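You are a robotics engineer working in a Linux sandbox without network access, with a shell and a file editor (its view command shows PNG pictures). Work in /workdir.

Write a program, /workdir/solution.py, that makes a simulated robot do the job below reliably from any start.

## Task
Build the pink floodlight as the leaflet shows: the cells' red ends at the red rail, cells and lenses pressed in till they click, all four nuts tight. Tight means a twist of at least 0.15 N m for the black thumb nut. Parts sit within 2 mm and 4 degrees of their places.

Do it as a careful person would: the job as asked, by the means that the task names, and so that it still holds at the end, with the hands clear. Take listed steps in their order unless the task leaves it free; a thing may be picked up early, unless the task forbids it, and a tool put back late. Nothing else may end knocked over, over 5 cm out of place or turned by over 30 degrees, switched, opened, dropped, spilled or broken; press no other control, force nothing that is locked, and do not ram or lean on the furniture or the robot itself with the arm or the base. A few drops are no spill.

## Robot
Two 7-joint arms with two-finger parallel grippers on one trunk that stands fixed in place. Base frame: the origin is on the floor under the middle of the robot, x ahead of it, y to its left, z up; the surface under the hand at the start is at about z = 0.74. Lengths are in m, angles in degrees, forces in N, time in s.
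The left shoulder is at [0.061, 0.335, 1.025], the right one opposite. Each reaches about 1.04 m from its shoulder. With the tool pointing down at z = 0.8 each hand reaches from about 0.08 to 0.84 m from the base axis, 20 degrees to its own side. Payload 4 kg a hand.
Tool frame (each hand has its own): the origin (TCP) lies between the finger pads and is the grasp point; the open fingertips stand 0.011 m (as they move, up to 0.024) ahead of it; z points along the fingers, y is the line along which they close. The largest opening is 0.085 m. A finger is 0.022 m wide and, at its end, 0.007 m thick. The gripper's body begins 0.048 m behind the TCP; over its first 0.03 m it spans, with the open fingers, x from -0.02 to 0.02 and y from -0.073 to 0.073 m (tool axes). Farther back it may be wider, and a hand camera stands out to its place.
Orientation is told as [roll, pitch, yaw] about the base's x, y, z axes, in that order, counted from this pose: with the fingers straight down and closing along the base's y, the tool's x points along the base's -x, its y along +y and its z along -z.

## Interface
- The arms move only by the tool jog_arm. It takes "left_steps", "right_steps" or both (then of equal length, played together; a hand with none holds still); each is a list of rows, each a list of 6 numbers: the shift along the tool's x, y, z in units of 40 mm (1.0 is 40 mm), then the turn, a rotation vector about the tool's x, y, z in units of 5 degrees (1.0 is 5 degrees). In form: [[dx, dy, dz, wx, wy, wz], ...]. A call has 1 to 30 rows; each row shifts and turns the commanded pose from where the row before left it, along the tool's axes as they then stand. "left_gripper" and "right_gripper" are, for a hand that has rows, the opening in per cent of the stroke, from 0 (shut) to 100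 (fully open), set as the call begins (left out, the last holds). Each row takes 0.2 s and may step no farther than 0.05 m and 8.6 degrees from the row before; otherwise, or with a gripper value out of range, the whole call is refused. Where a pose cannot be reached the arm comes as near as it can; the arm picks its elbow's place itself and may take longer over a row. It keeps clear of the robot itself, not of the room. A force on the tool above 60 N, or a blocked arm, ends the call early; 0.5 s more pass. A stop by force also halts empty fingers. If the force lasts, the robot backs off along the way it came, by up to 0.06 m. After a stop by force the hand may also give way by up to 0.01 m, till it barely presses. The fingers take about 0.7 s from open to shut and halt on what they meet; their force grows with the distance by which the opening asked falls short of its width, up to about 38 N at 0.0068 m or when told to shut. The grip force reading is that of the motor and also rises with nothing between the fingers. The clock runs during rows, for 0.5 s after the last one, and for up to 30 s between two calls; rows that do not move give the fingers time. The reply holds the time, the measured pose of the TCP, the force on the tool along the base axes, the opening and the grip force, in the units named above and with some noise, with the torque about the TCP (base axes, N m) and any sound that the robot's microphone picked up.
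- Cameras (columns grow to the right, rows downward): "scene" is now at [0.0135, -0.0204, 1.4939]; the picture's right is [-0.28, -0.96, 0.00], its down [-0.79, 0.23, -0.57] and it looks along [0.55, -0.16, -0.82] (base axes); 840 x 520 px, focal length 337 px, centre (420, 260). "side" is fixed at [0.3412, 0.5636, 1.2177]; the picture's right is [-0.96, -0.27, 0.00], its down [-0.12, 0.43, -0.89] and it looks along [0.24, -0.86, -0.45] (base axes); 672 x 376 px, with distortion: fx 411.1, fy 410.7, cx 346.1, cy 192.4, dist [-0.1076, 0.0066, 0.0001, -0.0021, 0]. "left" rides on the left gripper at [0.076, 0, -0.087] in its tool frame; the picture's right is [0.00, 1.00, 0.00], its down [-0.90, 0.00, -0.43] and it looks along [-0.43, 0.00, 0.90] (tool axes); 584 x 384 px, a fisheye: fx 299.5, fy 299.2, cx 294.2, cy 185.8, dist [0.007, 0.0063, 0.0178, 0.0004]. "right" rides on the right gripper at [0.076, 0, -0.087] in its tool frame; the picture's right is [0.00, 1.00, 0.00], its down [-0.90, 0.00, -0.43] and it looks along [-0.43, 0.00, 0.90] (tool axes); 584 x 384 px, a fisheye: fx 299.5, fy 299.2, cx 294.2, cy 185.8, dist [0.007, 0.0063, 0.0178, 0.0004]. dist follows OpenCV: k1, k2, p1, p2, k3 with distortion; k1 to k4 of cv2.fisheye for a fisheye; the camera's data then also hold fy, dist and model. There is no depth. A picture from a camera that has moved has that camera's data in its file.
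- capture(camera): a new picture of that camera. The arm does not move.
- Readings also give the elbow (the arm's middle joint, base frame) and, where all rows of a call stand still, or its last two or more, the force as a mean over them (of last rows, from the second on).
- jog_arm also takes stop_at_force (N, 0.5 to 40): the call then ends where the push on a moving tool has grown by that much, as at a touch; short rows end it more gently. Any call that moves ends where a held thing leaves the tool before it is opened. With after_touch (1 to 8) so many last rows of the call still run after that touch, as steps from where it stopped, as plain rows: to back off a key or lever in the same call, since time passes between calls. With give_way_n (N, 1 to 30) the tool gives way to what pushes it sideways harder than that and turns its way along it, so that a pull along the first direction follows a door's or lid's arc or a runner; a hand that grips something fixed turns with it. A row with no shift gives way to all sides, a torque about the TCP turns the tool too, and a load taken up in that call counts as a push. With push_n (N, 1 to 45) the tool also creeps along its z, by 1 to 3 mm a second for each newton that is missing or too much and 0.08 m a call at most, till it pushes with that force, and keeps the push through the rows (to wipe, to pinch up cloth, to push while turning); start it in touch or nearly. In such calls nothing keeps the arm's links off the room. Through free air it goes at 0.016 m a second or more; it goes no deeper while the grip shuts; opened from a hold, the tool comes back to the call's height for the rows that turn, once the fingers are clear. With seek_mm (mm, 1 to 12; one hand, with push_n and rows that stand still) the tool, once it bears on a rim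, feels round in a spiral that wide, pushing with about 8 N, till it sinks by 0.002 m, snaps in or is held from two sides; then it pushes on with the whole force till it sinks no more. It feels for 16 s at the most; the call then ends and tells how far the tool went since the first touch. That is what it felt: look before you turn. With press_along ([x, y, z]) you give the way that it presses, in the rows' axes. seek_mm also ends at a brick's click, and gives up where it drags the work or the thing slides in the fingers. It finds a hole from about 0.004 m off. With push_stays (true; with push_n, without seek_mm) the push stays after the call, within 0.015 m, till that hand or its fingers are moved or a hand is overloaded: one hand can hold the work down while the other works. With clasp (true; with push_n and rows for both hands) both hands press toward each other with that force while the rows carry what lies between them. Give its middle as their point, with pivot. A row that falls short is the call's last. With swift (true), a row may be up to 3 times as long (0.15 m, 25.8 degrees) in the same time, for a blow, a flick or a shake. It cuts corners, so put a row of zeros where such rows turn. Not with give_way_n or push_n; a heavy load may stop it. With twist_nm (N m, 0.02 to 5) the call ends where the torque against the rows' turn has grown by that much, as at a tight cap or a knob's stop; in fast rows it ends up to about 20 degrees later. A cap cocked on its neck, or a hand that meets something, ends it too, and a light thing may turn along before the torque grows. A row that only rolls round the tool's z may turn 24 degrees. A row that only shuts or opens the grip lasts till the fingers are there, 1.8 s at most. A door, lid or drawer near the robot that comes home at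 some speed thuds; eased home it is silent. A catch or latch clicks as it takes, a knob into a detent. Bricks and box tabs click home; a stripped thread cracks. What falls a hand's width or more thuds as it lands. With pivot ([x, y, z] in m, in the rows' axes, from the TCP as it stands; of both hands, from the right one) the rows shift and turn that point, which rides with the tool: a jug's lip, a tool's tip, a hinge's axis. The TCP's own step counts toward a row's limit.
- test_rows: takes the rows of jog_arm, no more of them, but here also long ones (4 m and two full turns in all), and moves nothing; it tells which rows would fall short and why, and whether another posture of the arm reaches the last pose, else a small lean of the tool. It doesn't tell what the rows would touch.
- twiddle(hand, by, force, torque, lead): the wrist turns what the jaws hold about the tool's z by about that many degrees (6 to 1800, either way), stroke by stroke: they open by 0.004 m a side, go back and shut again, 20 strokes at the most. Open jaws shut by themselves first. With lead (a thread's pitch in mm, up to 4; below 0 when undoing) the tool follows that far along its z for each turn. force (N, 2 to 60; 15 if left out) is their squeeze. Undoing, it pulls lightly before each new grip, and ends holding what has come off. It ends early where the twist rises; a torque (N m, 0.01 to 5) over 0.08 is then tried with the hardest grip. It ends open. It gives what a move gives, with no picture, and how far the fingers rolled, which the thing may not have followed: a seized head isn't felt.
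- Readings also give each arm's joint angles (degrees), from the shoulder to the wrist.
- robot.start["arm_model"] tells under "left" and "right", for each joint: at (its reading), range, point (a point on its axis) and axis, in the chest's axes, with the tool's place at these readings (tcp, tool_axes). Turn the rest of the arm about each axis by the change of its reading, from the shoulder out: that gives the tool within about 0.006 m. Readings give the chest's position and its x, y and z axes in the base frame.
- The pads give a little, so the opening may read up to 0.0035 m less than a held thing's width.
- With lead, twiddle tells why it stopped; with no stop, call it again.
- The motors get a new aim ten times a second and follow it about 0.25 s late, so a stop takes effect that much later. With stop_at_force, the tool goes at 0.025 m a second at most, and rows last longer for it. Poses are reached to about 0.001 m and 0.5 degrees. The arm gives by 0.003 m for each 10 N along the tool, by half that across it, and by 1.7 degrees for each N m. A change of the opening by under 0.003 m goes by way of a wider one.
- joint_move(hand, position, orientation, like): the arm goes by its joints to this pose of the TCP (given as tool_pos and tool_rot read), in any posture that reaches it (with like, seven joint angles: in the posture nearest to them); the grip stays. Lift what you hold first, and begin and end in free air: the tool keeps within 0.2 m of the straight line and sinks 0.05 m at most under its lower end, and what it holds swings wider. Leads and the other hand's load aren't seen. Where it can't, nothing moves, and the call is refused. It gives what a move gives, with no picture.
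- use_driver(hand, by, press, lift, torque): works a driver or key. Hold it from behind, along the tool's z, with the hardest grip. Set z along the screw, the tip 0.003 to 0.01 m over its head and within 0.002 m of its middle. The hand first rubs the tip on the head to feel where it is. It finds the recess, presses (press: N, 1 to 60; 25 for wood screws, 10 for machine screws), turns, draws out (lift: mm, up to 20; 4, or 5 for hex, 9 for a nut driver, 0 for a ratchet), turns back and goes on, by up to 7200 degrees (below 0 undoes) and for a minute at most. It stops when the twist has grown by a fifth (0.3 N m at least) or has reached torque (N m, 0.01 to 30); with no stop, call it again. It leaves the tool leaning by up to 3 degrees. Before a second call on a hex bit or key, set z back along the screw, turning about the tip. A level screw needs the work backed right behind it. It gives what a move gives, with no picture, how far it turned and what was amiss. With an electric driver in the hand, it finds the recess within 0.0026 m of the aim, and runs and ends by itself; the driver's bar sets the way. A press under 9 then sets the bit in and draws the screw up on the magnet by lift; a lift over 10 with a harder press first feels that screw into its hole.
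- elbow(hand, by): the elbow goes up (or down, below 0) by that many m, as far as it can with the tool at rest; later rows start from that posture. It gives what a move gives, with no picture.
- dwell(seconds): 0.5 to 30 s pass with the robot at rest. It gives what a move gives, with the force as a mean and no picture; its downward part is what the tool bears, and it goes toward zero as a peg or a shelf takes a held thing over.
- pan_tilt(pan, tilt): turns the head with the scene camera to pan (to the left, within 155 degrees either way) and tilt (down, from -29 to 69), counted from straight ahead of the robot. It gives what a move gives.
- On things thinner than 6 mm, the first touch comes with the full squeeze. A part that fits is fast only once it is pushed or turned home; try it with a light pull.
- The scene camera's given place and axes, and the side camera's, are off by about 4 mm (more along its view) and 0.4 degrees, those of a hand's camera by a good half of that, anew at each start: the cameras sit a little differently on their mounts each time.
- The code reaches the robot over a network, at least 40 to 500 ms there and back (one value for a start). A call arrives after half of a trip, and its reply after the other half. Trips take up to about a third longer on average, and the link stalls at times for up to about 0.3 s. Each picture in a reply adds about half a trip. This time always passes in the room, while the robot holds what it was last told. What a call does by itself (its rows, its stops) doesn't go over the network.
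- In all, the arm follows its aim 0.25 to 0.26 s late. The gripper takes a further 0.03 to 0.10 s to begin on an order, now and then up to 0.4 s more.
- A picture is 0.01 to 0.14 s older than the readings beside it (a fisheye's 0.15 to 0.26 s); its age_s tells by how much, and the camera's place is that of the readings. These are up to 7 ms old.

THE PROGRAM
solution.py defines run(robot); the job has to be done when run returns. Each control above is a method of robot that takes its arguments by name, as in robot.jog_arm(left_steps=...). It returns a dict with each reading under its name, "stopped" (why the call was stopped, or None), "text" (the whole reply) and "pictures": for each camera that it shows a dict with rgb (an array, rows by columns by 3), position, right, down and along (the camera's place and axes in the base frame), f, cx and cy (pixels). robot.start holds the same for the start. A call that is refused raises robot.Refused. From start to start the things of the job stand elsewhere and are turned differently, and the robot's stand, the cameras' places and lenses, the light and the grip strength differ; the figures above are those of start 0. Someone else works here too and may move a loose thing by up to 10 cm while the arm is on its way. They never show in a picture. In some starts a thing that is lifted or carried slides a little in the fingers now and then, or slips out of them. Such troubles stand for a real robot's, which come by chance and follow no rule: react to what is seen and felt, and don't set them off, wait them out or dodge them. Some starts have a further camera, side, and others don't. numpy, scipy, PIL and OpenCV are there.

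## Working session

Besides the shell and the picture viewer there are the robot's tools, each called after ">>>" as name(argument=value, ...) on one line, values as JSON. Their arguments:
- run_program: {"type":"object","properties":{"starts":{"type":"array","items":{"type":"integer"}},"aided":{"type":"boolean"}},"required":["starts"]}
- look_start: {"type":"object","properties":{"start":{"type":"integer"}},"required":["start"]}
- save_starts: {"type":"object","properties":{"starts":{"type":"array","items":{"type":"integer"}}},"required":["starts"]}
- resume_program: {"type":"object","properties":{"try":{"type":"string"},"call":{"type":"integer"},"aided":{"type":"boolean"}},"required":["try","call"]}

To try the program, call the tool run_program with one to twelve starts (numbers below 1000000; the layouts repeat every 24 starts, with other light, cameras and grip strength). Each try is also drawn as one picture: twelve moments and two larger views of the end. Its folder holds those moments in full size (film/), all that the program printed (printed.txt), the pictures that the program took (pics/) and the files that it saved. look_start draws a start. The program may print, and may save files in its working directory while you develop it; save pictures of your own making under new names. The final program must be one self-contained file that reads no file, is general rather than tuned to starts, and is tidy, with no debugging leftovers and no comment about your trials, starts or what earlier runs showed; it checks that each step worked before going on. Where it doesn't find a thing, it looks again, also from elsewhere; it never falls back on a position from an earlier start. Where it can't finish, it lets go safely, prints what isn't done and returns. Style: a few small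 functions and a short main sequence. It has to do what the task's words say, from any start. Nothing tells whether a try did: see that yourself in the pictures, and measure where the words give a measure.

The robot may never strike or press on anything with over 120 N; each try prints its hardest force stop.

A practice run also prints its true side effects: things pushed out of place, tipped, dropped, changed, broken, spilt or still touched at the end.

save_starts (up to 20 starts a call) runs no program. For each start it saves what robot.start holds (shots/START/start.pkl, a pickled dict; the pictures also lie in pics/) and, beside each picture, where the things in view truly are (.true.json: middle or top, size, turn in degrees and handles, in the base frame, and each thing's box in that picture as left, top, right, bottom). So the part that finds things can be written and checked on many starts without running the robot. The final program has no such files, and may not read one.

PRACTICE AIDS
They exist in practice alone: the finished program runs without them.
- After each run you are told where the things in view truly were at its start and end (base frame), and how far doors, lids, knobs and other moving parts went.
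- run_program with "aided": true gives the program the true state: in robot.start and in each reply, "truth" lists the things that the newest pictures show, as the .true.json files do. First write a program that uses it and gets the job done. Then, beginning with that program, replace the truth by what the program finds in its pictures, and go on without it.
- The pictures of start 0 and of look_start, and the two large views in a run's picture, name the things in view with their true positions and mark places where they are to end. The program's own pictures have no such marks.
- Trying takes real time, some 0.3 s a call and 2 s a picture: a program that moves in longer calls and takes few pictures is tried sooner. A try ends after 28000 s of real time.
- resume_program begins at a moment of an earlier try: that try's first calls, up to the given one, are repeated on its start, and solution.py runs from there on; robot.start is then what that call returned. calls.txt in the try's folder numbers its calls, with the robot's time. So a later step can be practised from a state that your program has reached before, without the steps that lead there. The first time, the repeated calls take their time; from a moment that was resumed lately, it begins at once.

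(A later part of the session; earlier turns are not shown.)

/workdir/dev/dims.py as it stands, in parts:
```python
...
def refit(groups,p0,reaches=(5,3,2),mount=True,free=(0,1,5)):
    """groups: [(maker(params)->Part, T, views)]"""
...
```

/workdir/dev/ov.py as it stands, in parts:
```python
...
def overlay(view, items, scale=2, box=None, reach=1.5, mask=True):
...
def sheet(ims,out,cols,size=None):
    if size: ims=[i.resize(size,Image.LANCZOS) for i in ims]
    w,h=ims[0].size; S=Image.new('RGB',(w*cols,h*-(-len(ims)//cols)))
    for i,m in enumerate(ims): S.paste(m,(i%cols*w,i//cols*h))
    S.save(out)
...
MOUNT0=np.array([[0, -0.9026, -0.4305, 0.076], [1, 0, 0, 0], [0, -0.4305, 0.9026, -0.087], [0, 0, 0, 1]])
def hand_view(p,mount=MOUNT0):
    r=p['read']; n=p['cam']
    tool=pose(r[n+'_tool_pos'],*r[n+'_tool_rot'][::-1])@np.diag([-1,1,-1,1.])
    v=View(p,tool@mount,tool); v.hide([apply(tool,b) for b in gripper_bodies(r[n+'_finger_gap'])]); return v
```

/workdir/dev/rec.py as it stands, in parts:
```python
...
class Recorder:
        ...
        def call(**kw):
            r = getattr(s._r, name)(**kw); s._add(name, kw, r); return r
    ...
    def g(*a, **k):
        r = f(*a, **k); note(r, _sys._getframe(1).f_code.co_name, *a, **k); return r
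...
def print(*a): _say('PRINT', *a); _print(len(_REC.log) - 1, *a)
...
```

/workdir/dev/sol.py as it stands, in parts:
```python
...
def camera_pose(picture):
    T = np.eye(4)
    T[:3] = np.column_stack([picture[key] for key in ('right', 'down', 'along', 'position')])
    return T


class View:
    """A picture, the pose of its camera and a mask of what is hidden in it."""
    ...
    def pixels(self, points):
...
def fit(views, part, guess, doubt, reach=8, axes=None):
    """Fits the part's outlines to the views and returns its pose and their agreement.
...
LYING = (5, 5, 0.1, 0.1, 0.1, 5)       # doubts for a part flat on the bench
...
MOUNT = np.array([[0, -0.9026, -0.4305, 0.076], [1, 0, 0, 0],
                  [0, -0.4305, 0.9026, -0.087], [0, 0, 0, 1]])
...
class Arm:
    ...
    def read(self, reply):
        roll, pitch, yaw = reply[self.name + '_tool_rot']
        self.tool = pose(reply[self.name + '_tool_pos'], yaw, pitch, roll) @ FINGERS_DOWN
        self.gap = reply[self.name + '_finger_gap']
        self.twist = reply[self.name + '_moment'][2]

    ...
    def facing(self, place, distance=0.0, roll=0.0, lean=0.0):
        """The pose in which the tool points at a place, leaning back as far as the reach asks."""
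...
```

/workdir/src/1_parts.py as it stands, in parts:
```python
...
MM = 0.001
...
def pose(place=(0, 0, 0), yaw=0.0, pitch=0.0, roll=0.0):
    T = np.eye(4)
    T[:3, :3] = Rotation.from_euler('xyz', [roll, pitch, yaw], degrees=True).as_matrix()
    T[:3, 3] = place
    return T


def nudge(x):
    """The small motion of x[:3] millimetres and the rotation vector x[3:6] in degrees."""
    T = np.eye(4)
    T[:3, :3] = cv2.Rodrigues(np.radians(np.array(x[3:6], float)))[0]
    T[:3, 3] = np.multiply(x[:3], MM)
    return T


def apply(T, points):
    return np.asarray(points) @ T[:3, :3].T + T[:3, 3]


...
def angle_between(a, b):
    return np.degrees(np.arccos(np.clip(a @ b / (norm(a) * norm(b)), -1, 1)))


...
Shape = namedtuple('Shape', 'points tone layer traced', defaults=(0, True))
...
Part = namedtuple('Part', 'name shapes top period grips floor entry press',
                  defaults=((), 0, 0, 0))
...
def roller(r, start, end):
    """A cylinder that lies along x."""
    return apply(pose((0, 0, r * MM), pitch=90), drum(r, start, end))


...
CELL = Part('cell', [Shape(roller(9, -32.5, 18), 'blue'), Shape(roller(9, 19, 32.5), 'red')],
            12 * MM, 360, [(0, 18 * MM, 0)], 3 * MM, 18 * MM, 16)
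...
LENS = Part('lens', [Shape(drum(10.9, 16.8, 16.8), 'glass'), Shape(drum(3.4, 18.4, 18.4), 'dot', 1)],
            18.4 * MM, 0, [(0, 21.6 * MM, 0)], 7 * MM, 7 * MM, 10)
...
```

```bash
cd /workdir; cat runs/012*/trace.txt runs/013*/trace.txt
```

```text
 15 CAL left 0.7400 -2.1 2.7 1.7 | 0.2 0.3 0.0
 28 CAL right 0.7398 0.2 1.4 -1.0 | -0.1 0.0 0.2
 34   fit track case 682.7 -51.9 739.8 | -0.1 -0.1 -0.1 q 0.89 d [-0.3 -0.2 -0.1] TRUE 683 -52 740 y0 t0
 40   fit examine cell 496.6 226.7 736.1 | 2.2 -3.0 135.9 q 0.81 d [-0.8  0.5  2.4] TRUE 495 228 740 y136 t0
 46     jog l t 97.8 {'stop_at_force': 5} [0.5019, 0.2227, 0.7664] [2.3, -15.0, 135.3] F [-0.6, -0.2, 0.1] M 0.01 g 0.0304 
 47 TAKE cell left cost 3.0 gap 0.0182 real 112
 48     jog l t 101.2 {} [0.5326, 0.1661, 0.863] [4.6, -9.8, 111.0] F [-0.3, 0.2, 0.1] M 0.0 g 0.0 STOP stopped in row 8 (left hand): the held thing left the tool; the commanded pose is now the measured one
 48 PRINT the cell slipped out of the fingers; trying again
 53   fit track case 683.0 -51.9 739.8 | -0.0 -0.0 -0.0 q 0.88 d [ 0.3 -0.2 -0.1] TRUE 683 -52 740 y0 t0
 59   fit examine cell 485.7 169.4 738.2 | 3.5 -2.4 -170.9 q 0.85 d [-2.9 -0.8  6. ] TRUE 484 170 737 y-171 t38
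 64     jog r t 130.6 {'stop_at_force': 5} [0.4871, 0.1709, 0.7659] [-3.6, 2.3, 9.1] F [-0.1, -0.4, 0.1] M 0.01 g 0.0298 
 65 TAKE cell right cost 1.1 gap 0.0181 real 154
 67   fit regard cell 683.2 -89.0 831.6 | -0.0 -2.1 0.1 q 0.94 d [ 0.8  0.1 -0.4] TRUE 684 -89 829 y1 t45
 67   fit track case 682.9 -52.1 739.8 | -0.0 -0.0 -0.2 q 0.88 d [-0.1 -0.2 -0.1] TRUE 683 -52 740 y0 t0
 69   fit regard cell 683.3 -90.6 768.6 | -0.0 1.8 0.3 q 0.87 d [-0.5  0.1 -0.4] TRUE 685 -91 765 y2 t45
 69   fit track case 682.8 -51.5 739.7 | -0.2 -0.0 -0.1 q 0.58 d [-0.1  0.7 -0.2] TRUE 683 -52 740 y0 t0
 73     jog r t 145.1 {'stop_at_force': 4} [0.6819, -0.09, 0.7822] [-0.1, -0.7, 179.6] F [-0.3, 0.5, -0.3] M 0.02 g 0.0181 STOP
 74     jog r t 147.9 {'stop_at_force': 16} [0.6837, -0.0899, 0.7752] [0.3, -0.2, -180.0] F [-1.4, 0.3, 0.4] M -0.01 g 0.0181 STOP heard: snap
 74   lower -1.2
 78   fit track case 685.3 -54.0 739.8 | -0.0 -0.0 0.1 q 0.90 d [ 2.5 -2.6 -0. ] TRUE 686 -54 740 y0 t0
 78   fit check_seated cell 685.5 -91.6 747.8 | 0.0 0.0 -0.2 q 0.77 d [ 0.1  0.4 -0. ] TRUE 686 -92 744 y0 t45
 15 CAL left 0.7402 1.7 2.8 -1.2 | 0.1 0.2 0.0
 28 CAL right 0.7397 -2.4 1.4 -1.3 | 0.0 -0.2 0.2
 34   fit track case 719.7 -156.7 739.8 | -0.0 0.0 -0.1 q 0.79 d [ 0.2 -0.3  0.1] TRUE 719 -158 740 y0 t0
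 40   fit examine cell 518.0 167.3 742.7 | 8.1 -2.5 -96.0 q 0.89 d [ 1.1 -4.4  7.9] TRUE 517 168 740 y-96 t0
 45     jog r t 92.2 {'stop_at_force': 5} [0.5137, 0.169, 0.7696] [-7.9, 2.5, 83.8] F [0.4, 0.7, 0.3] M 0.01 g 0.0302 
 46 TAKE cell right cost 1.4 gap 0.0179 real 115
 48   fit regard cell 717.1 -195.8 835.3 | 0.0 0.3 -0.5 q 1.00 d [-1.3 -0.2  0.2] TRUE 718 -195 830 y0 t9
 48   fit track case 719.9 -156.8 739.7 | -0.0 0.0 0.1 q 0.74 d [ 0.2 -0.1 -0. ] TRUE 719 -158 740 y0 t0
 50   fit regard cell 720.6 -193.9 769.2 | -0.1 1.8 0.5 q 0.94 d [-0.3  0.2 -0. ] TRUE 721 -194 764 y1 t10
 50   fit track case 719.4 -157.8 739.7 | 0.0 -0.0 -0.1 q 0.69 d [-0.5 -1.   0. ] TRUE 719 -158 740 y0 t0
 54     jog r t 104.3 {'stop_at_force': 4} [0.7203, -0.1958, 0.7845] [0.0, 2.3, -179.8] F [1.1, 0.3, -2.3] M -0.03 g 0.0179 STOP
 54   lower 9.7
 56   fit regard cell 719.4 -196.1 768.8 | -0.0 -0.1 -0.3 q 0.94 d [ 0.  -0.  -0.1] TRUE 720 -196 765 y0 t9
 56   fit track case 720.7 -158.0 739.7 | 0.0 -0.0 0.0 q 0.71 d [ 1.3 -0.2 -0. ] TRUE 720 -158 740 y0 t0
 60     jog r t 110.7 {'stop_at_force': 4} [0.7216, -0.1957, 0.7836] [0.0, 2.4, -179.8] F [-0.8, -0.2, -0.4] M -0.02 g 0.0179 STOP
 61     jog r t 113.4 {'stop_at_force': 16} [0.7226, -0.1958, 0.7767] [0.0, 2.4, -179.8] F [-0.2, -0.3, -0.6] M 0.02 g 0.0179 STOP heard: snap
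 61   lower 1.8
 63   fit regard cell 718.1 -195.9 766.1 | -0.6 -0.5 -0.2 q 0.71 d [-0.7 -0.2  0.4] TRUE 719 -196 763 y0 t9
 63   fit track case 721.6 -157.2 739.6 | -0.1 -0.0 -0.2 q 0.21 d [ 0.9  0.8 -0.1] TRUE 719 -157 746 y1 t4
 63 PRINT the case is not where it was; trying again
 64     jog r t 118.9 {} [0.5145, 0.1674, 0.7997] [-8.4, 1.9, 84.1] F [-0.3, 0.1, 0.4] M -0.04 g 0.0179  heard: pop
 65     jog r t 121.6 {'stop_at_force': 4} [0.5146, 0.1693, 0.7685] [-8.2, 2.5, 83.7] F [0.0, -0.4, -0.2] M 0.02 g 0.0179 STOP
 72   fit track case 726.7 -169.3 739.8 | -0.0 0.0 0.8 q 0.81 d [0.3 0.3 0. ] TRUE 726 -171 740 y1 t0
 78   fit examine cell 518.0 167.3 743.8 | 6.5 -4.1 -95.7 q 0.30 d [ 1.1 -5.8  8.6] TRUE 517 169 740 y-96 t0
 82   fit examine cell 603.0 55.3 751.3 | -15.5 0.0 -108.6 q 0.87 d [-3.1 -1.   5. ] TRUE 606 54 739 y-106 t15
 87     jog r t 162.8 {'stop_at_force': 5} [0.6095, 0.0514, 0.7767] [15.4, -2.9, 70.4] F [0.9, 0.0, 0.1] M 0.0 g 0.0298 
 88 TAKE cell right cost 2.8 gap 0.0186 real 220
 90   fit regard cell 729.3 -207.0 834.7 | -0.0 6.1 1.9 q 0.88 d [-0.   0.1 -0.2] TRUE 729 -207 822 y0 t14
 90   fit track case 727.2 -170.4 739.7 | -0.0 0.0 0.7 q 0.70 d [ 0.5 -1.1 -0. ] TRUE 726 -171 740 y1 t0
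 92   fit regard cell 725.5 -208.2 769.1 | 0.0 1.6 0.9 q 0.85 d [-0.4  0.1 -0.3] TRUE 725 -208 761 y0 t10
 92   fit track case 726.2 -170.7 739.6 | 0.0 -0.0 0.6 q 0.73 d [-1.  -0.4 -0.1] TRUE 726 -171 740 y1 t0
 96     jog r t 174.7 {'stop_at_force': 4} [0.7251, -0.209, 0.7856] [0.0, 4.8, 179.7] F [0.5, 1.0, -1.3] M 0.03 g 0.0186 STOP
 96   lower 10.9
 98   fit regard cell 725.9 -209.0 768.0 | 0.1 1.1 1.0 q 0.93 d [-0.3  0.  -0.6] TRUE 726 -209 761 y1 t9
 98   fit track case 725.9 -170.7 739.7 | 0.0 0.0 0.7 q 0.62 d [-0.3 -0.  -0. ] TRUE 725 -171 740 y1 t0
102     jog r t 180.9 {'stop_at_force': 4} [0.7247, -0.2092, 0.7858] [-0.1, 5.7, -179.9] F [-0.4, -0.2, -0.3] M 0.04 g 0.0186 STOP
102   lower 10.5
104   fit regard cell 726.1 -208.9 769.7 | -0.3 0.7 0.5 q 0.96 d [-0.2 -0.  -0.3] TRUE 726 -209 763 y0 t9
104   fit track case 726.6 -171.0 739.8 | 0.1 0.0 0.4 q 0.59 d [ 0.7 -0.3  0.1] TRUE 725 -171 740 y1 t0
108     jog r t 186.6 {'stop_at_force': 4} [0.7265, -0.2094, 0.7935] [0.0, 5.9, 179.6] F [-0.6, -0.2, -0.8] M 0.02 g 0.018 STOP
108   lower 17.9
110   fit regard cell 727.3 -208.7 769.7 | 0.1 -2.9 -0.0 q 0.96 d [ 0.  -0.1 -0.2] TRUE 727 -209 764 y0 t9
110   fit track case 727.3 -171.5 739.7 | 0.0 0.0 0.8 q 0.73 d [ 0.8 -0.5 -0. ] TRUE 727 -171 740 y1 t0
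114     jog r t 193.1 {'stop_at_force': 4} [0.7268, -0.2089, 0.7853] [0.0, 3.5, -179.5] F [1.0, -0.1, -0.7] M -0.02 g 0.018 STOP
114   lower 9.4
116   fit regard cell 727.2 -210.0 768.9 | -0.1 0.7 0.4 q 0.96 d [-0.1  0.  -0.1] TRUE 728 -210 764 y0 t8
116   fit track case 727.6 -171.7 739.8 | 0.1 -0.1 0.8 q 0.57 d [ 0.3 -0.2  0. ] TRUE 727 -171 740 y1 t0
120     jog r t 199.5 {'stop_at_force': 4} [0.7276, -0.2087, 0.7853] [0.0, 3.7, -179.5] F [-0.9, -0.7, -0.5] M 0.0 g 0.018 STOP
120   lower 9.3
122   fit regard cell 728.4 -210.1 768.4 | 0.2 -0.1 0.7 q 0.96 d [ 0.  -0.  -0.1] TRUE 729 -210 764 y1 t8
122   fit track case 728.0 -171.1 739.8 | 0.1 -0.1 1.1 q 0.53 d [0.4 0.6 0. ] TRUE 727 -171 740 y1 t0
125     jog r t 204.8 {'stop_at_force': 4} [0.7283, -0.2095, 0.7849] [-0.1, 3.3, -179.0] F [-0.5, 0.7, -0.9] M 0.06 g 0.018 STOP
126     jog r t 208.2 {'stop_at_force': 16} [0.7294, -0.2103, 0.7763] [-0.1, 3.0, -179.0] F [-0.5, 0.8, 1.4] M 0.02 g 0.018 STOP heard: snap
126   lower 0.3
130   fit track case 729.6 -171.6 739.8 | 0.0 -0.0 1.7 q 0.57 d [ 1.5 -0.5  0.1] TRUE 729 -174 740 y2 t0
130   fit check_seated cell 728.3 -211.4 747.7 | 0.0 -0.0 0.9 q 0.79 d [-2.4 -1.8 -0. ] TRUE 730 -212 747 y1 t6cat: 'runs/013*/trace.txt': No such file or directory
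```

```bash
cd /workdir; cat > dev/load.py <<'EOF'
import glob,json,pickle,os,numpy as np
from PIL import Image
np.set_printoptions(precision=2,suppress=True,linewidth=200)
def rundir(n):
    n,_,s=str(n).partition('_'); return sorted(glob.glob(f'/workdir/runs/{int(n):03d}_start{s or "*"}'))[0]
class Pic(dict):
    def __missing__(s,k):
        if k=='rgb': return np.array(Image.open(s['file']).convert('RGB'))
        raise KeyError(k)
def load(n):
    """list of captured pictures with the last readings"""
    d=rundir(n); log=pickle.load(open(d+'/log.pkl','rb'))
    st=pickle.load(open(d+'/states.pkl','rb')) if os.path.exists(d+'/states.pkl') else {}
    files=sorted([f for f in glob.glob(d+'/pics/*.png') if not os.path.basename(f).startswith('000_')],key=lambda f:int(os.path.basename(f).split('_')[0]))
    out=[];last=None
    for i,(name,kw,r) in enumerate(log):
        if 'left_tool_pos' in r: last=r
        if name!='start':
            for c,p in r['pictures'].items():
                p=Pic(p); p['cam']=c; p['read']=last; p['call']=i; p['truth']=r.get('truth'); out.append(p)
                if st: p['state']=pickle.loads(st[i]); p['mount']=pickle.loads(st[max(st)])['mounts'][c=='right']
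    files=files[-len(out):] if out else []
    assert len(files)==len(out),(len(files),len(out))
    for p,f in zip(out,files):
        assert p['cam'] in f,(p['cam'],f)
        p['file']=f
    return out,log
EOF
python - <<'EOF'
s=open('/workdir/dev/ov.py').read()
s=s.replace("def hand_view(p,mount=MOUNT0):\n    r=p['read']; n=p['cam']","def hand_view(p):\n    r=p['read']; n=p['cam']; mount=p.get('mount',MOUNT0)\n    if n=='scene': return View(p,camera_pose(p))")
open('/workdir/dev/ov.py','w').write(s)
EOF
cat > dev/look.py <<'EOF'
"""look.py size cols run:call[:partname|:raw] ..."""
from ov import *
from load import *
import sys
ims=[];size=int(sys.argv[1]);cache={};sq=False
for a in sys.argv[3:]:
    run,call,*o=a.split(':')
    if run not in cache: cache[run]=load(run)[0],pickle.load(open(rundir(run)+'/fits.pkl','rb'))
    pics,fits=cache[run]; p=[p for p in pics if p['call']>=int(call)][0]; v=hand_view(p)
    items={f[2][0]:(Part(*f[2])._replace(shapes=[Shape(*s) for s in f[2][1]]),f[4][0]) for f in fits if f[0]==p['call'] and (not o or f[2][0]==o[0])}
    sq|=bool(o and items)
    ims.append(overlay(v,list(items.values()),3 if o and items else 2,'auto' if o and items else None,mask=o!=['raw']))
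sheet(ims,'v/a.png',int(sys.argv[2]),(size,size if sq else size*384//584))
EOF
python dev/look.py 400 3 12_1:40:cell 12_3:40:cell 12_3:82:cell 12_3:48:case 12_3:98:case 12_3:130:case
```

```text
(no output)
```

View /workdir/v/a.png

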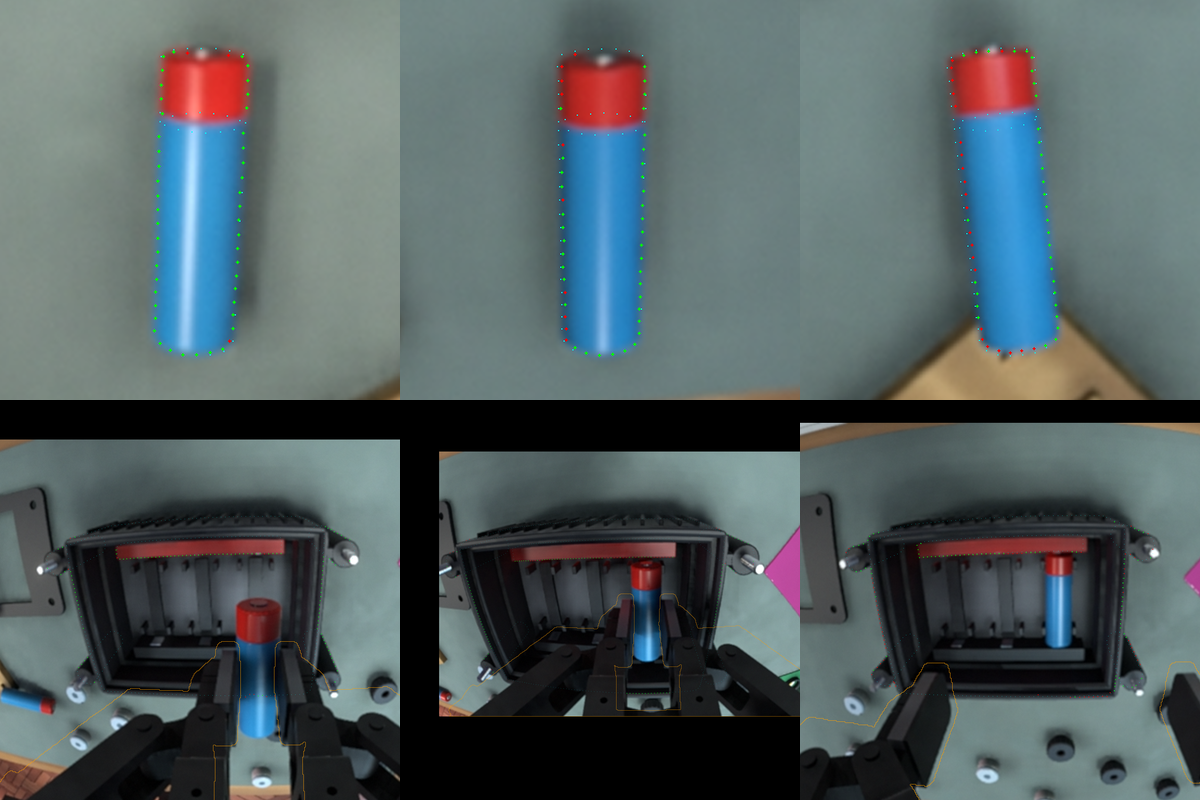

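```bash
cd /workdir; cat > dev/t8.py <<'EOF'
from dims import *
from load import *
import sys
for run in sys.argv[1:]:
    pics,log=load(run)
    for n in ('left','right'):
        E=[];off=[]
        for p in [p for p in pics if p['cam']==n][:6]:
            v=hand_view(p); e=[]
            for t in p['truth']:
                if t['name']=='lamp lens':
                    T=pose([*t['centre'][:2],.74]); F,q=fit([v],LENS,T,LYING,5)
                    if q>.8: e.append((F-T)[:2,3]*1000)
            E+=e; off.append(p['position']-(v.tool@MOUNT0)[:3,3])
        print(run,n,len(E),'err',np.mean(E,0),'sd',np.std(E,0),'given cam - tool',np.mean(off,0)*1000,np.std(off,0)*1000)
EOF
python dev/t8.py 12_1 12_3
cat > dev/t9.py <<'EOF'
from dims import *
from load import *
def cell(p): return CELL._replace(shapes=[Shape(roller(p['rb'],-32.5,17),'blue'),Shape(roller(p['rr'],19,p['end']),'red')])
G=[]
for run in ('12_1','12_3'):
    pics,log=load(run); D={}
    for p in pics:
        if p['cam']=='scene': continue
        v=hand_view(p)
        for t in p['truth']:
            if 'cell' in t['name'] and t['centre'][2]==.749 and norm(t['centre']-v.camera[:3,3])<.3 and angle_between(t['centre']-v.camera[:3,3],v.camera[:3,2])<35: D.setdefault((p['cam'],*t['centre'][:2],t['yaw']),[]).append(v)
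    G+=[(cell,pose([k[1],k[2],.74],k[3]+90),v) for k,v in D.items() if len(v)>1]
print([len(g[2]) for g in G])
refit(G,dict(rb=9,rr=9,end=32),mount=False)
EOF
python dev/t9.py
```

```text
12_1 left 30 err [ 0.1  -0.06] sd [0.55 0.69] given cam - tool [-0.05 -0.01  1.07] [0.3  0.34 0.27]
12_1 right 30 err [-0.09  0.09] sd [0.46 0.49] given cam - tool [ 0.22 -0.89  0.58] [0.14 0.11 0.15]
12_3 left 32 err [-0.35 -0.34] sd [0.49 0.5 ] given cam - tool [-0.11  0.21  1.42] [0.25 0.39 0.37]
12_3 right 32 err [-0.75 -0.54] sd [1.03 1.33] given cam - tool [ 0.97 -0.02  0.55] [0.19 0.16 0.12]
[2, 2, 2, 4]
{'rb': 8.7, 'rr': 8.77, 'end': 29.55} mount [ 0.  0. -0. -0.  0. -0.] pose [ 0.33 -0.04 -0.26 -0.31  0.37 -0.02 -1.07 -0.23 -0.35] med 0.35
```

```bash
cd /workdir; cat > dev/t10.py <<'EOF'
from dims import *
from load import *
import sys
for run in sys.argv[1:]:
    pics,log=load(run)
    for n in ('left','right'):
      for mode in (0,1):
        L=[];S=[]
        P=[p for p in pics if p['cam']==n][:6]
        for k,p in enumerate(P):
            v=hand_view(p); 
            for t in p['truth']:
                if t['name']=='lamp lens':
                    T=pose([*t['centre'][:2],.74]); F,q=fit([v],LENS,T,LYING,5); c=(*t['centre'][:2],.7572)
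                    if q>.8:
                        if c not in L: L.append(c)
                        S.append((k,v,camera_pose(p) if mode else v.tool@MOUNT0,L.index(c),v.pixels(apply(F,(0,0,.0172)))))
        def err(x):
            tops=np.array(L)+np.c_[x[7:].reshape(-1,2),np.full(len(L),x[6])]*MM; o=[]
            for k,v,c,i,px in S: v.camera=c@nudge(x); o.append((v.pixels(tops[i])-px)/.3)
            return np.concatenate(o+[x[:7]/(3,3,3,.4,.4,.4,3)])
        s=least_squares(err,np.zeros(7+2*len(L)),loss='soft_l1'); r=s.fun[:-7].reshape(-1,2)*.3
        print(run,n,mode,s.x[:7],'lens',s.x[7:].reshape(-1,2).mean(0),'rms',r.std(0),'views',' '.join('%.1f,%.1f'%tuple(r[[q[0]==k for q in S]].mean(0)) for k in range(6)))
      print('   rot diff',*[np.degrees(cv2.Rodrigues((inv(hand_view(p).tool@MOUNT0)@camera_pose(p))[:3,:3])[0][:,0]).round(2) for p in P], P[0]['age_s'])
print(P[0].keys(),P[0]['position'],P[0]['right'])
EOF
python dev/t10.py 12_1 12_3; sed -n 1,14p runs/012_start3/calls.txt | cut -c1-150
```

```text
12_1 left 0 [-2.05  3.05  1.05  0.23  0.26  0.63 -0.09] lens [-0.42 -0.29] rms [0.64 0.23] views -0.3,-0.0 0.1,0.1 1.3,0.3 -0.3,-0.0 -0.1,-0.1 0.2,-0.1
12_1 left 1 [-1.81  2.91  0.88  0.31  0.21  0.37  1.  ] lens [-0.44 -0.49] rms [0.52 0.24] views -0.1,-0.1 -0.1,0.0 1.0,0.3 -0.4,0.0 0.1,-0.1 0.1,-0.1
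   rot diff [ 0.09 -0.04 -0.09] [ 0.03  0.05 -0.04] [-0.09  0.08  0.01] [-0.07  0.07 -0.01] [-0.06 -0.04 -0.04] [-0.02 -0.1  -0.  ] 0.167
12_1 right 0 [ 0.74  1.39 -0.06 -0.04 -0.12  0.21 -0.25] lens [-0.08  0.36] rms [0.11 0.11] views -0.0,0.2 0.0,-0.0 -0.1,-0.0 0.1,-0.0 0.1,0.0 -0.1,-0.1
12_1 right 1 [ 0.9   1.34 -0.34 -0.03 -0.15  0.4   0.51] lens [-0.19 -0.63] rms [0.15 0.11] views -0.0,0.0 0.1,-0.0 -0.2,0.1 0.0,-0.0 0.2,0.1 -0.1,-0.1
   rot diff [-0.02  0.05 -0.  ] [-0.02  0.04 -0.  ] [-0.06 -0.05  0.  ] [-0.09 -0.02 -0.  ] [-0.05 -0.05 -0.02] [ 0.05 -0.07 -0.07] 0.158
12_3 left 0 [ 1.38  2.89 -1.39  0.09  0.33  0.05  0.2 ] lens [-0.42 -0.44] rms [0.2  0.22] views 0.1,-0.2 0.1,-0.1 -0.2,0.1 -0.2,-0.1 0.1,0.4 0.2,0.0
12_3 left 1 [0.83 2.63 0.3  0.18 0.43 0.02 1.15] lens [0.  0.3] rms [0.25 0.21] views 0.1,-0.3 -0.3,0.1 -0.3,0.2 0.3,-0.1 0.1,0.1 0.0,-0.1
   rot diff [-0.01  0.03 -0.11] [-0.08  0.05  0.03] [-0.01 -0.07 -0.13] [-0.04 -0.08 -0.05] [ 0.1  -0.11 -0.06] [ 0.09  0.11 -0.08] 0.241
12_3 right 0 [-2.22  1.42  0.95  0.11 -0.23  0.18 -0.6 ] lens [-0.67 -0.41] rms [0.18 0.13] views 0.2,0.1 -0.0,-0.0 -0.2,-0.0 0.3,-0.1 0.0,0.2 -0.0,-0.0
12_3 right 1 [-2.48  1.07  0.05  0.04 -0.14  0.13  0.23] lens [ 0.48 -0.12] rms [0.13 0.17] views -0.1,0.3 0.0,-0.1 -0.0,-0.0 0.2,0.0 0.1,0.0 -0.1,-0.2
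   rot diff [-0.07  0.02 -0.05] [-0.02 -0.11 -0.09] [ 0.05 -0.08 -0.06] [ 0.07 -0.06 -0.02] [ 0.11  0.04 -0.08] [0.02 0.1  0.04] 0.195
dict_keys(['position', 'right', 'down', 'along', 'f', 'cx', 'cy', 'fy', 'dist', 'model', 'age_s', 'cam', 'read', 'call', 'truth', 'state', 'mount', 'file']) [ 0.57 -0.11  0.95] [-1.   -0.01  0.  ]
1 6.8 s joint_move
2 13.6 s joint_move
3 13.7 s capture
4 18.8 s jog_arm
5 18.9 s capture
6 21.8 s jog_arm
7 21.9 s capture
8 25.1 s jog_arm
9 25.2 s capture
10 27.2 s jog_arm
11 27.3 s capture
12 30.5 s jog_arm
13 30.6 s capture
14 33.5 s jog_arm
```

```bash
cd /workdir; cat > dev/t11.py <<'EOF'
from dims import *
from load import *
ims=[]
for run,n in (('12_3','right'),('12_1','left')):
    pics,log=load(run); fits=pickle.load(open(rundir(run)+'/fits.pkl','rb'))
    for p in [p for p in pics if p['cam']==n][:6]:
        v=hand_view(p); v.camera=v.tool@MOUNT0; o=[]
        for f in fits:
            if f[0]==p['call'] and f[4][1]>.6:
                T=f[4][0]; t=min(p['truth'],key=lambda t:norm(T[:3,3]-t['centre'])); e=(T[:2,3]-t['centre'][:2])*1000
                o.append('%d:%.1f,%.1f q%.2f'%(t['centre'][0]*1000,*e,f[4][1]))
                if len(o)<3: ims.append(overlay(v,[(LENS,T)],4,'auto'))
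        print(run,p['call'],*sorted(o))
sheet(ims,'v/a.png',8,(180,180))
EOF
python dev/t11.py
```

```text
12_3 18 510:-4.1,-1.2 q1.00 549:-3.5,-1.4 q1.00 589:-2.5,-1.8 q0.98 625:-2.8,-1.2 q1.00
12_3 20 510:-2.2,-2.7 q1.00 549:-1.3,-2.9 q1.00 550:-1.8,-4.4 q0.97 589:-0.6,-3.5 q0.96 625:-0.8,-2.8 q1.00
12_3 22 510:1.5,-1.7 q0.90 549:2.4,-1.9 q0.98 589:3.2,-2.6 q0.98 625:2.9,-1.8 q0.82
12_3 24 510:0.7,-1.6 q0.94 549:1.6,-1.7 q0.96 589:2.5,-2.5 q0.93 625:2.4,-1.5 q0.95
12_3 26 510:1.5,1.9 q1.00 549:2.4,1.7 q0.98 550:1.9,0.2 q0.98 589:3.2,1.1 q0.94 625:3.1,1.8 q0.98
12_3 28 510:-0.8,3.7 q0.98 549:-0.2,3.4 q0.98 550:-0.5,2.5 q1.00 589:0.5,3.0 q0.98 625:0.3,3.6 q1.00
12_1 5 453:-3.3,-0.6 q1.00 503:-2.8,-0.6 q0.96 513:-2.2,-0.8 q1.00 538:-2.8,0.2 q0.95 567:-2.4,0.0 q1.00
12_1 7 453:-1.8,-2.6 q1.00 503:-1.1,-2.8 q0.96 538:-1.1,-1.7 q1.00 567:-0.9,-2.1 q1.00
12_1 9 453:1.4,-1.5 q1.00 503:2.2,-1.8 q1.00 513:3.2,-1.6 q0.91 538:2.2,-0.6 q1.00 567:2.4,-0.8 q1.00
12_1 11 453:0.5,-2.4 q0.98 503:1.3,-2.8 q0.92 513:2.0,-2.8 q1.00 538:1.4,-1.4 q0.98 567:1.7,-1.8 q1.00
12_1 13 453:1.3,0.3 q1.00 503:2.2,-0.1 q0.92 538:2.4,1.0 q0.96 567:2.6,0.5 q0.96
12_1 15 453:0.2,2.0 q0.98 503:0.6,1.7 q0.68 513:1.2,1.6 q1.00 538:0.8,2.8 q0.98 567:0.9,2.6 q1.00
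```

```bash
cd /workdir; cat > dev/t12.py <<'EOF'
from ov import *
import pickle,types
rb=types.SimpleNamespace(start=pickle.load(open('shots/1/start.pkl','rb'))); arm=Arm(rb,'right'); pic=rb.start['pictures']['right']
L=np.array([[.51,-.05,.757],[.549,.006,.757],[.625,-.022,.757],[.589,-.062,.757]]); c=np.array([.56,-.035,.74])
def cov(design,doubt):
    tools=[arm.facing(c,.125,r,l)@pose((a,b,0)) for r,l,a,b in design]
    def f(x):
        tops=L+np.c_[x[7:15].reshape(-1,2),np.full(4,x[6])]*MM
        return np.concatenate([View(pic,t@nudge(x[15+6*k:])@MOUNT@nudge(x)).pixels(tops).ravel()/.15 for k,t in enumerate(tools)]+[x[:7]/(3,3,3,.3,.3,.3,doubt),x[15:]/np.tile([.12]*3+[.05]*3,len(tools))])
    n=15+6*len(tools); f0=f(np.zeros(n)); J=np.column_stack([(f(d*1e-3)-f0)/1e-3 for d in np.eye(n)])
    return np.sqrt(np.diag(inv(J.T@J)))[:9].round(2)
for d in ([(-120,0,0,0),(-65,22,0,0),(0,0,0,0),(0,28,0,0),(65,22,0,0),(120,0,0,0)],
          [(-120,0,0,0),(-65,22,0,0),(0,0,0,.08),(0,0,0,-.08),(65,22,0,0),(120,0,0,0)],
          [(-120,0,0,.07),(-70,22,0,-.06),(-20,0,0,.08),(20,25,0,-.08),(70,22,0,.06),(120,0,0,-.07)],
          [(-130,0,0,.08),(-90,22,0,-.07),(-30,0,-.07,0),(0,0,0,.09),(0,25,0,-.09),(90,22,0,.07),(130,0,0,-.08)]):
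    print(cov(d,1),cov(d,.1))
EOF
python dev/t12.py
```

```text
[0.49 0.51 2.92 0.11 0.14 0.26 0.36 0.66 0.31] [0.49 0.46 2.46 0.11 0.14 0.26 0.1  0.58 0.3 ]
[0.32 0.38 0.47 0.1  0.08 0.08 0.35 0.11 0.11] [0.32 0.36 0.34 0.1  0.08 0.08 0.1  0.11 0.11]
[0.23 0.37 0.41 0.09 0.06 0.06 0.37 0.09 0.1 ] [0.23 0.36 0.24 0.09 0.06 0.06 0.1  0.09 0.09]
[0.2  0.32 0.35 0.08 0.05 0.05 0.33 0.09 0.09] [0.2  0.3  0.21 0.08 0.05 0.05 0.1  0.09 0.08]
```

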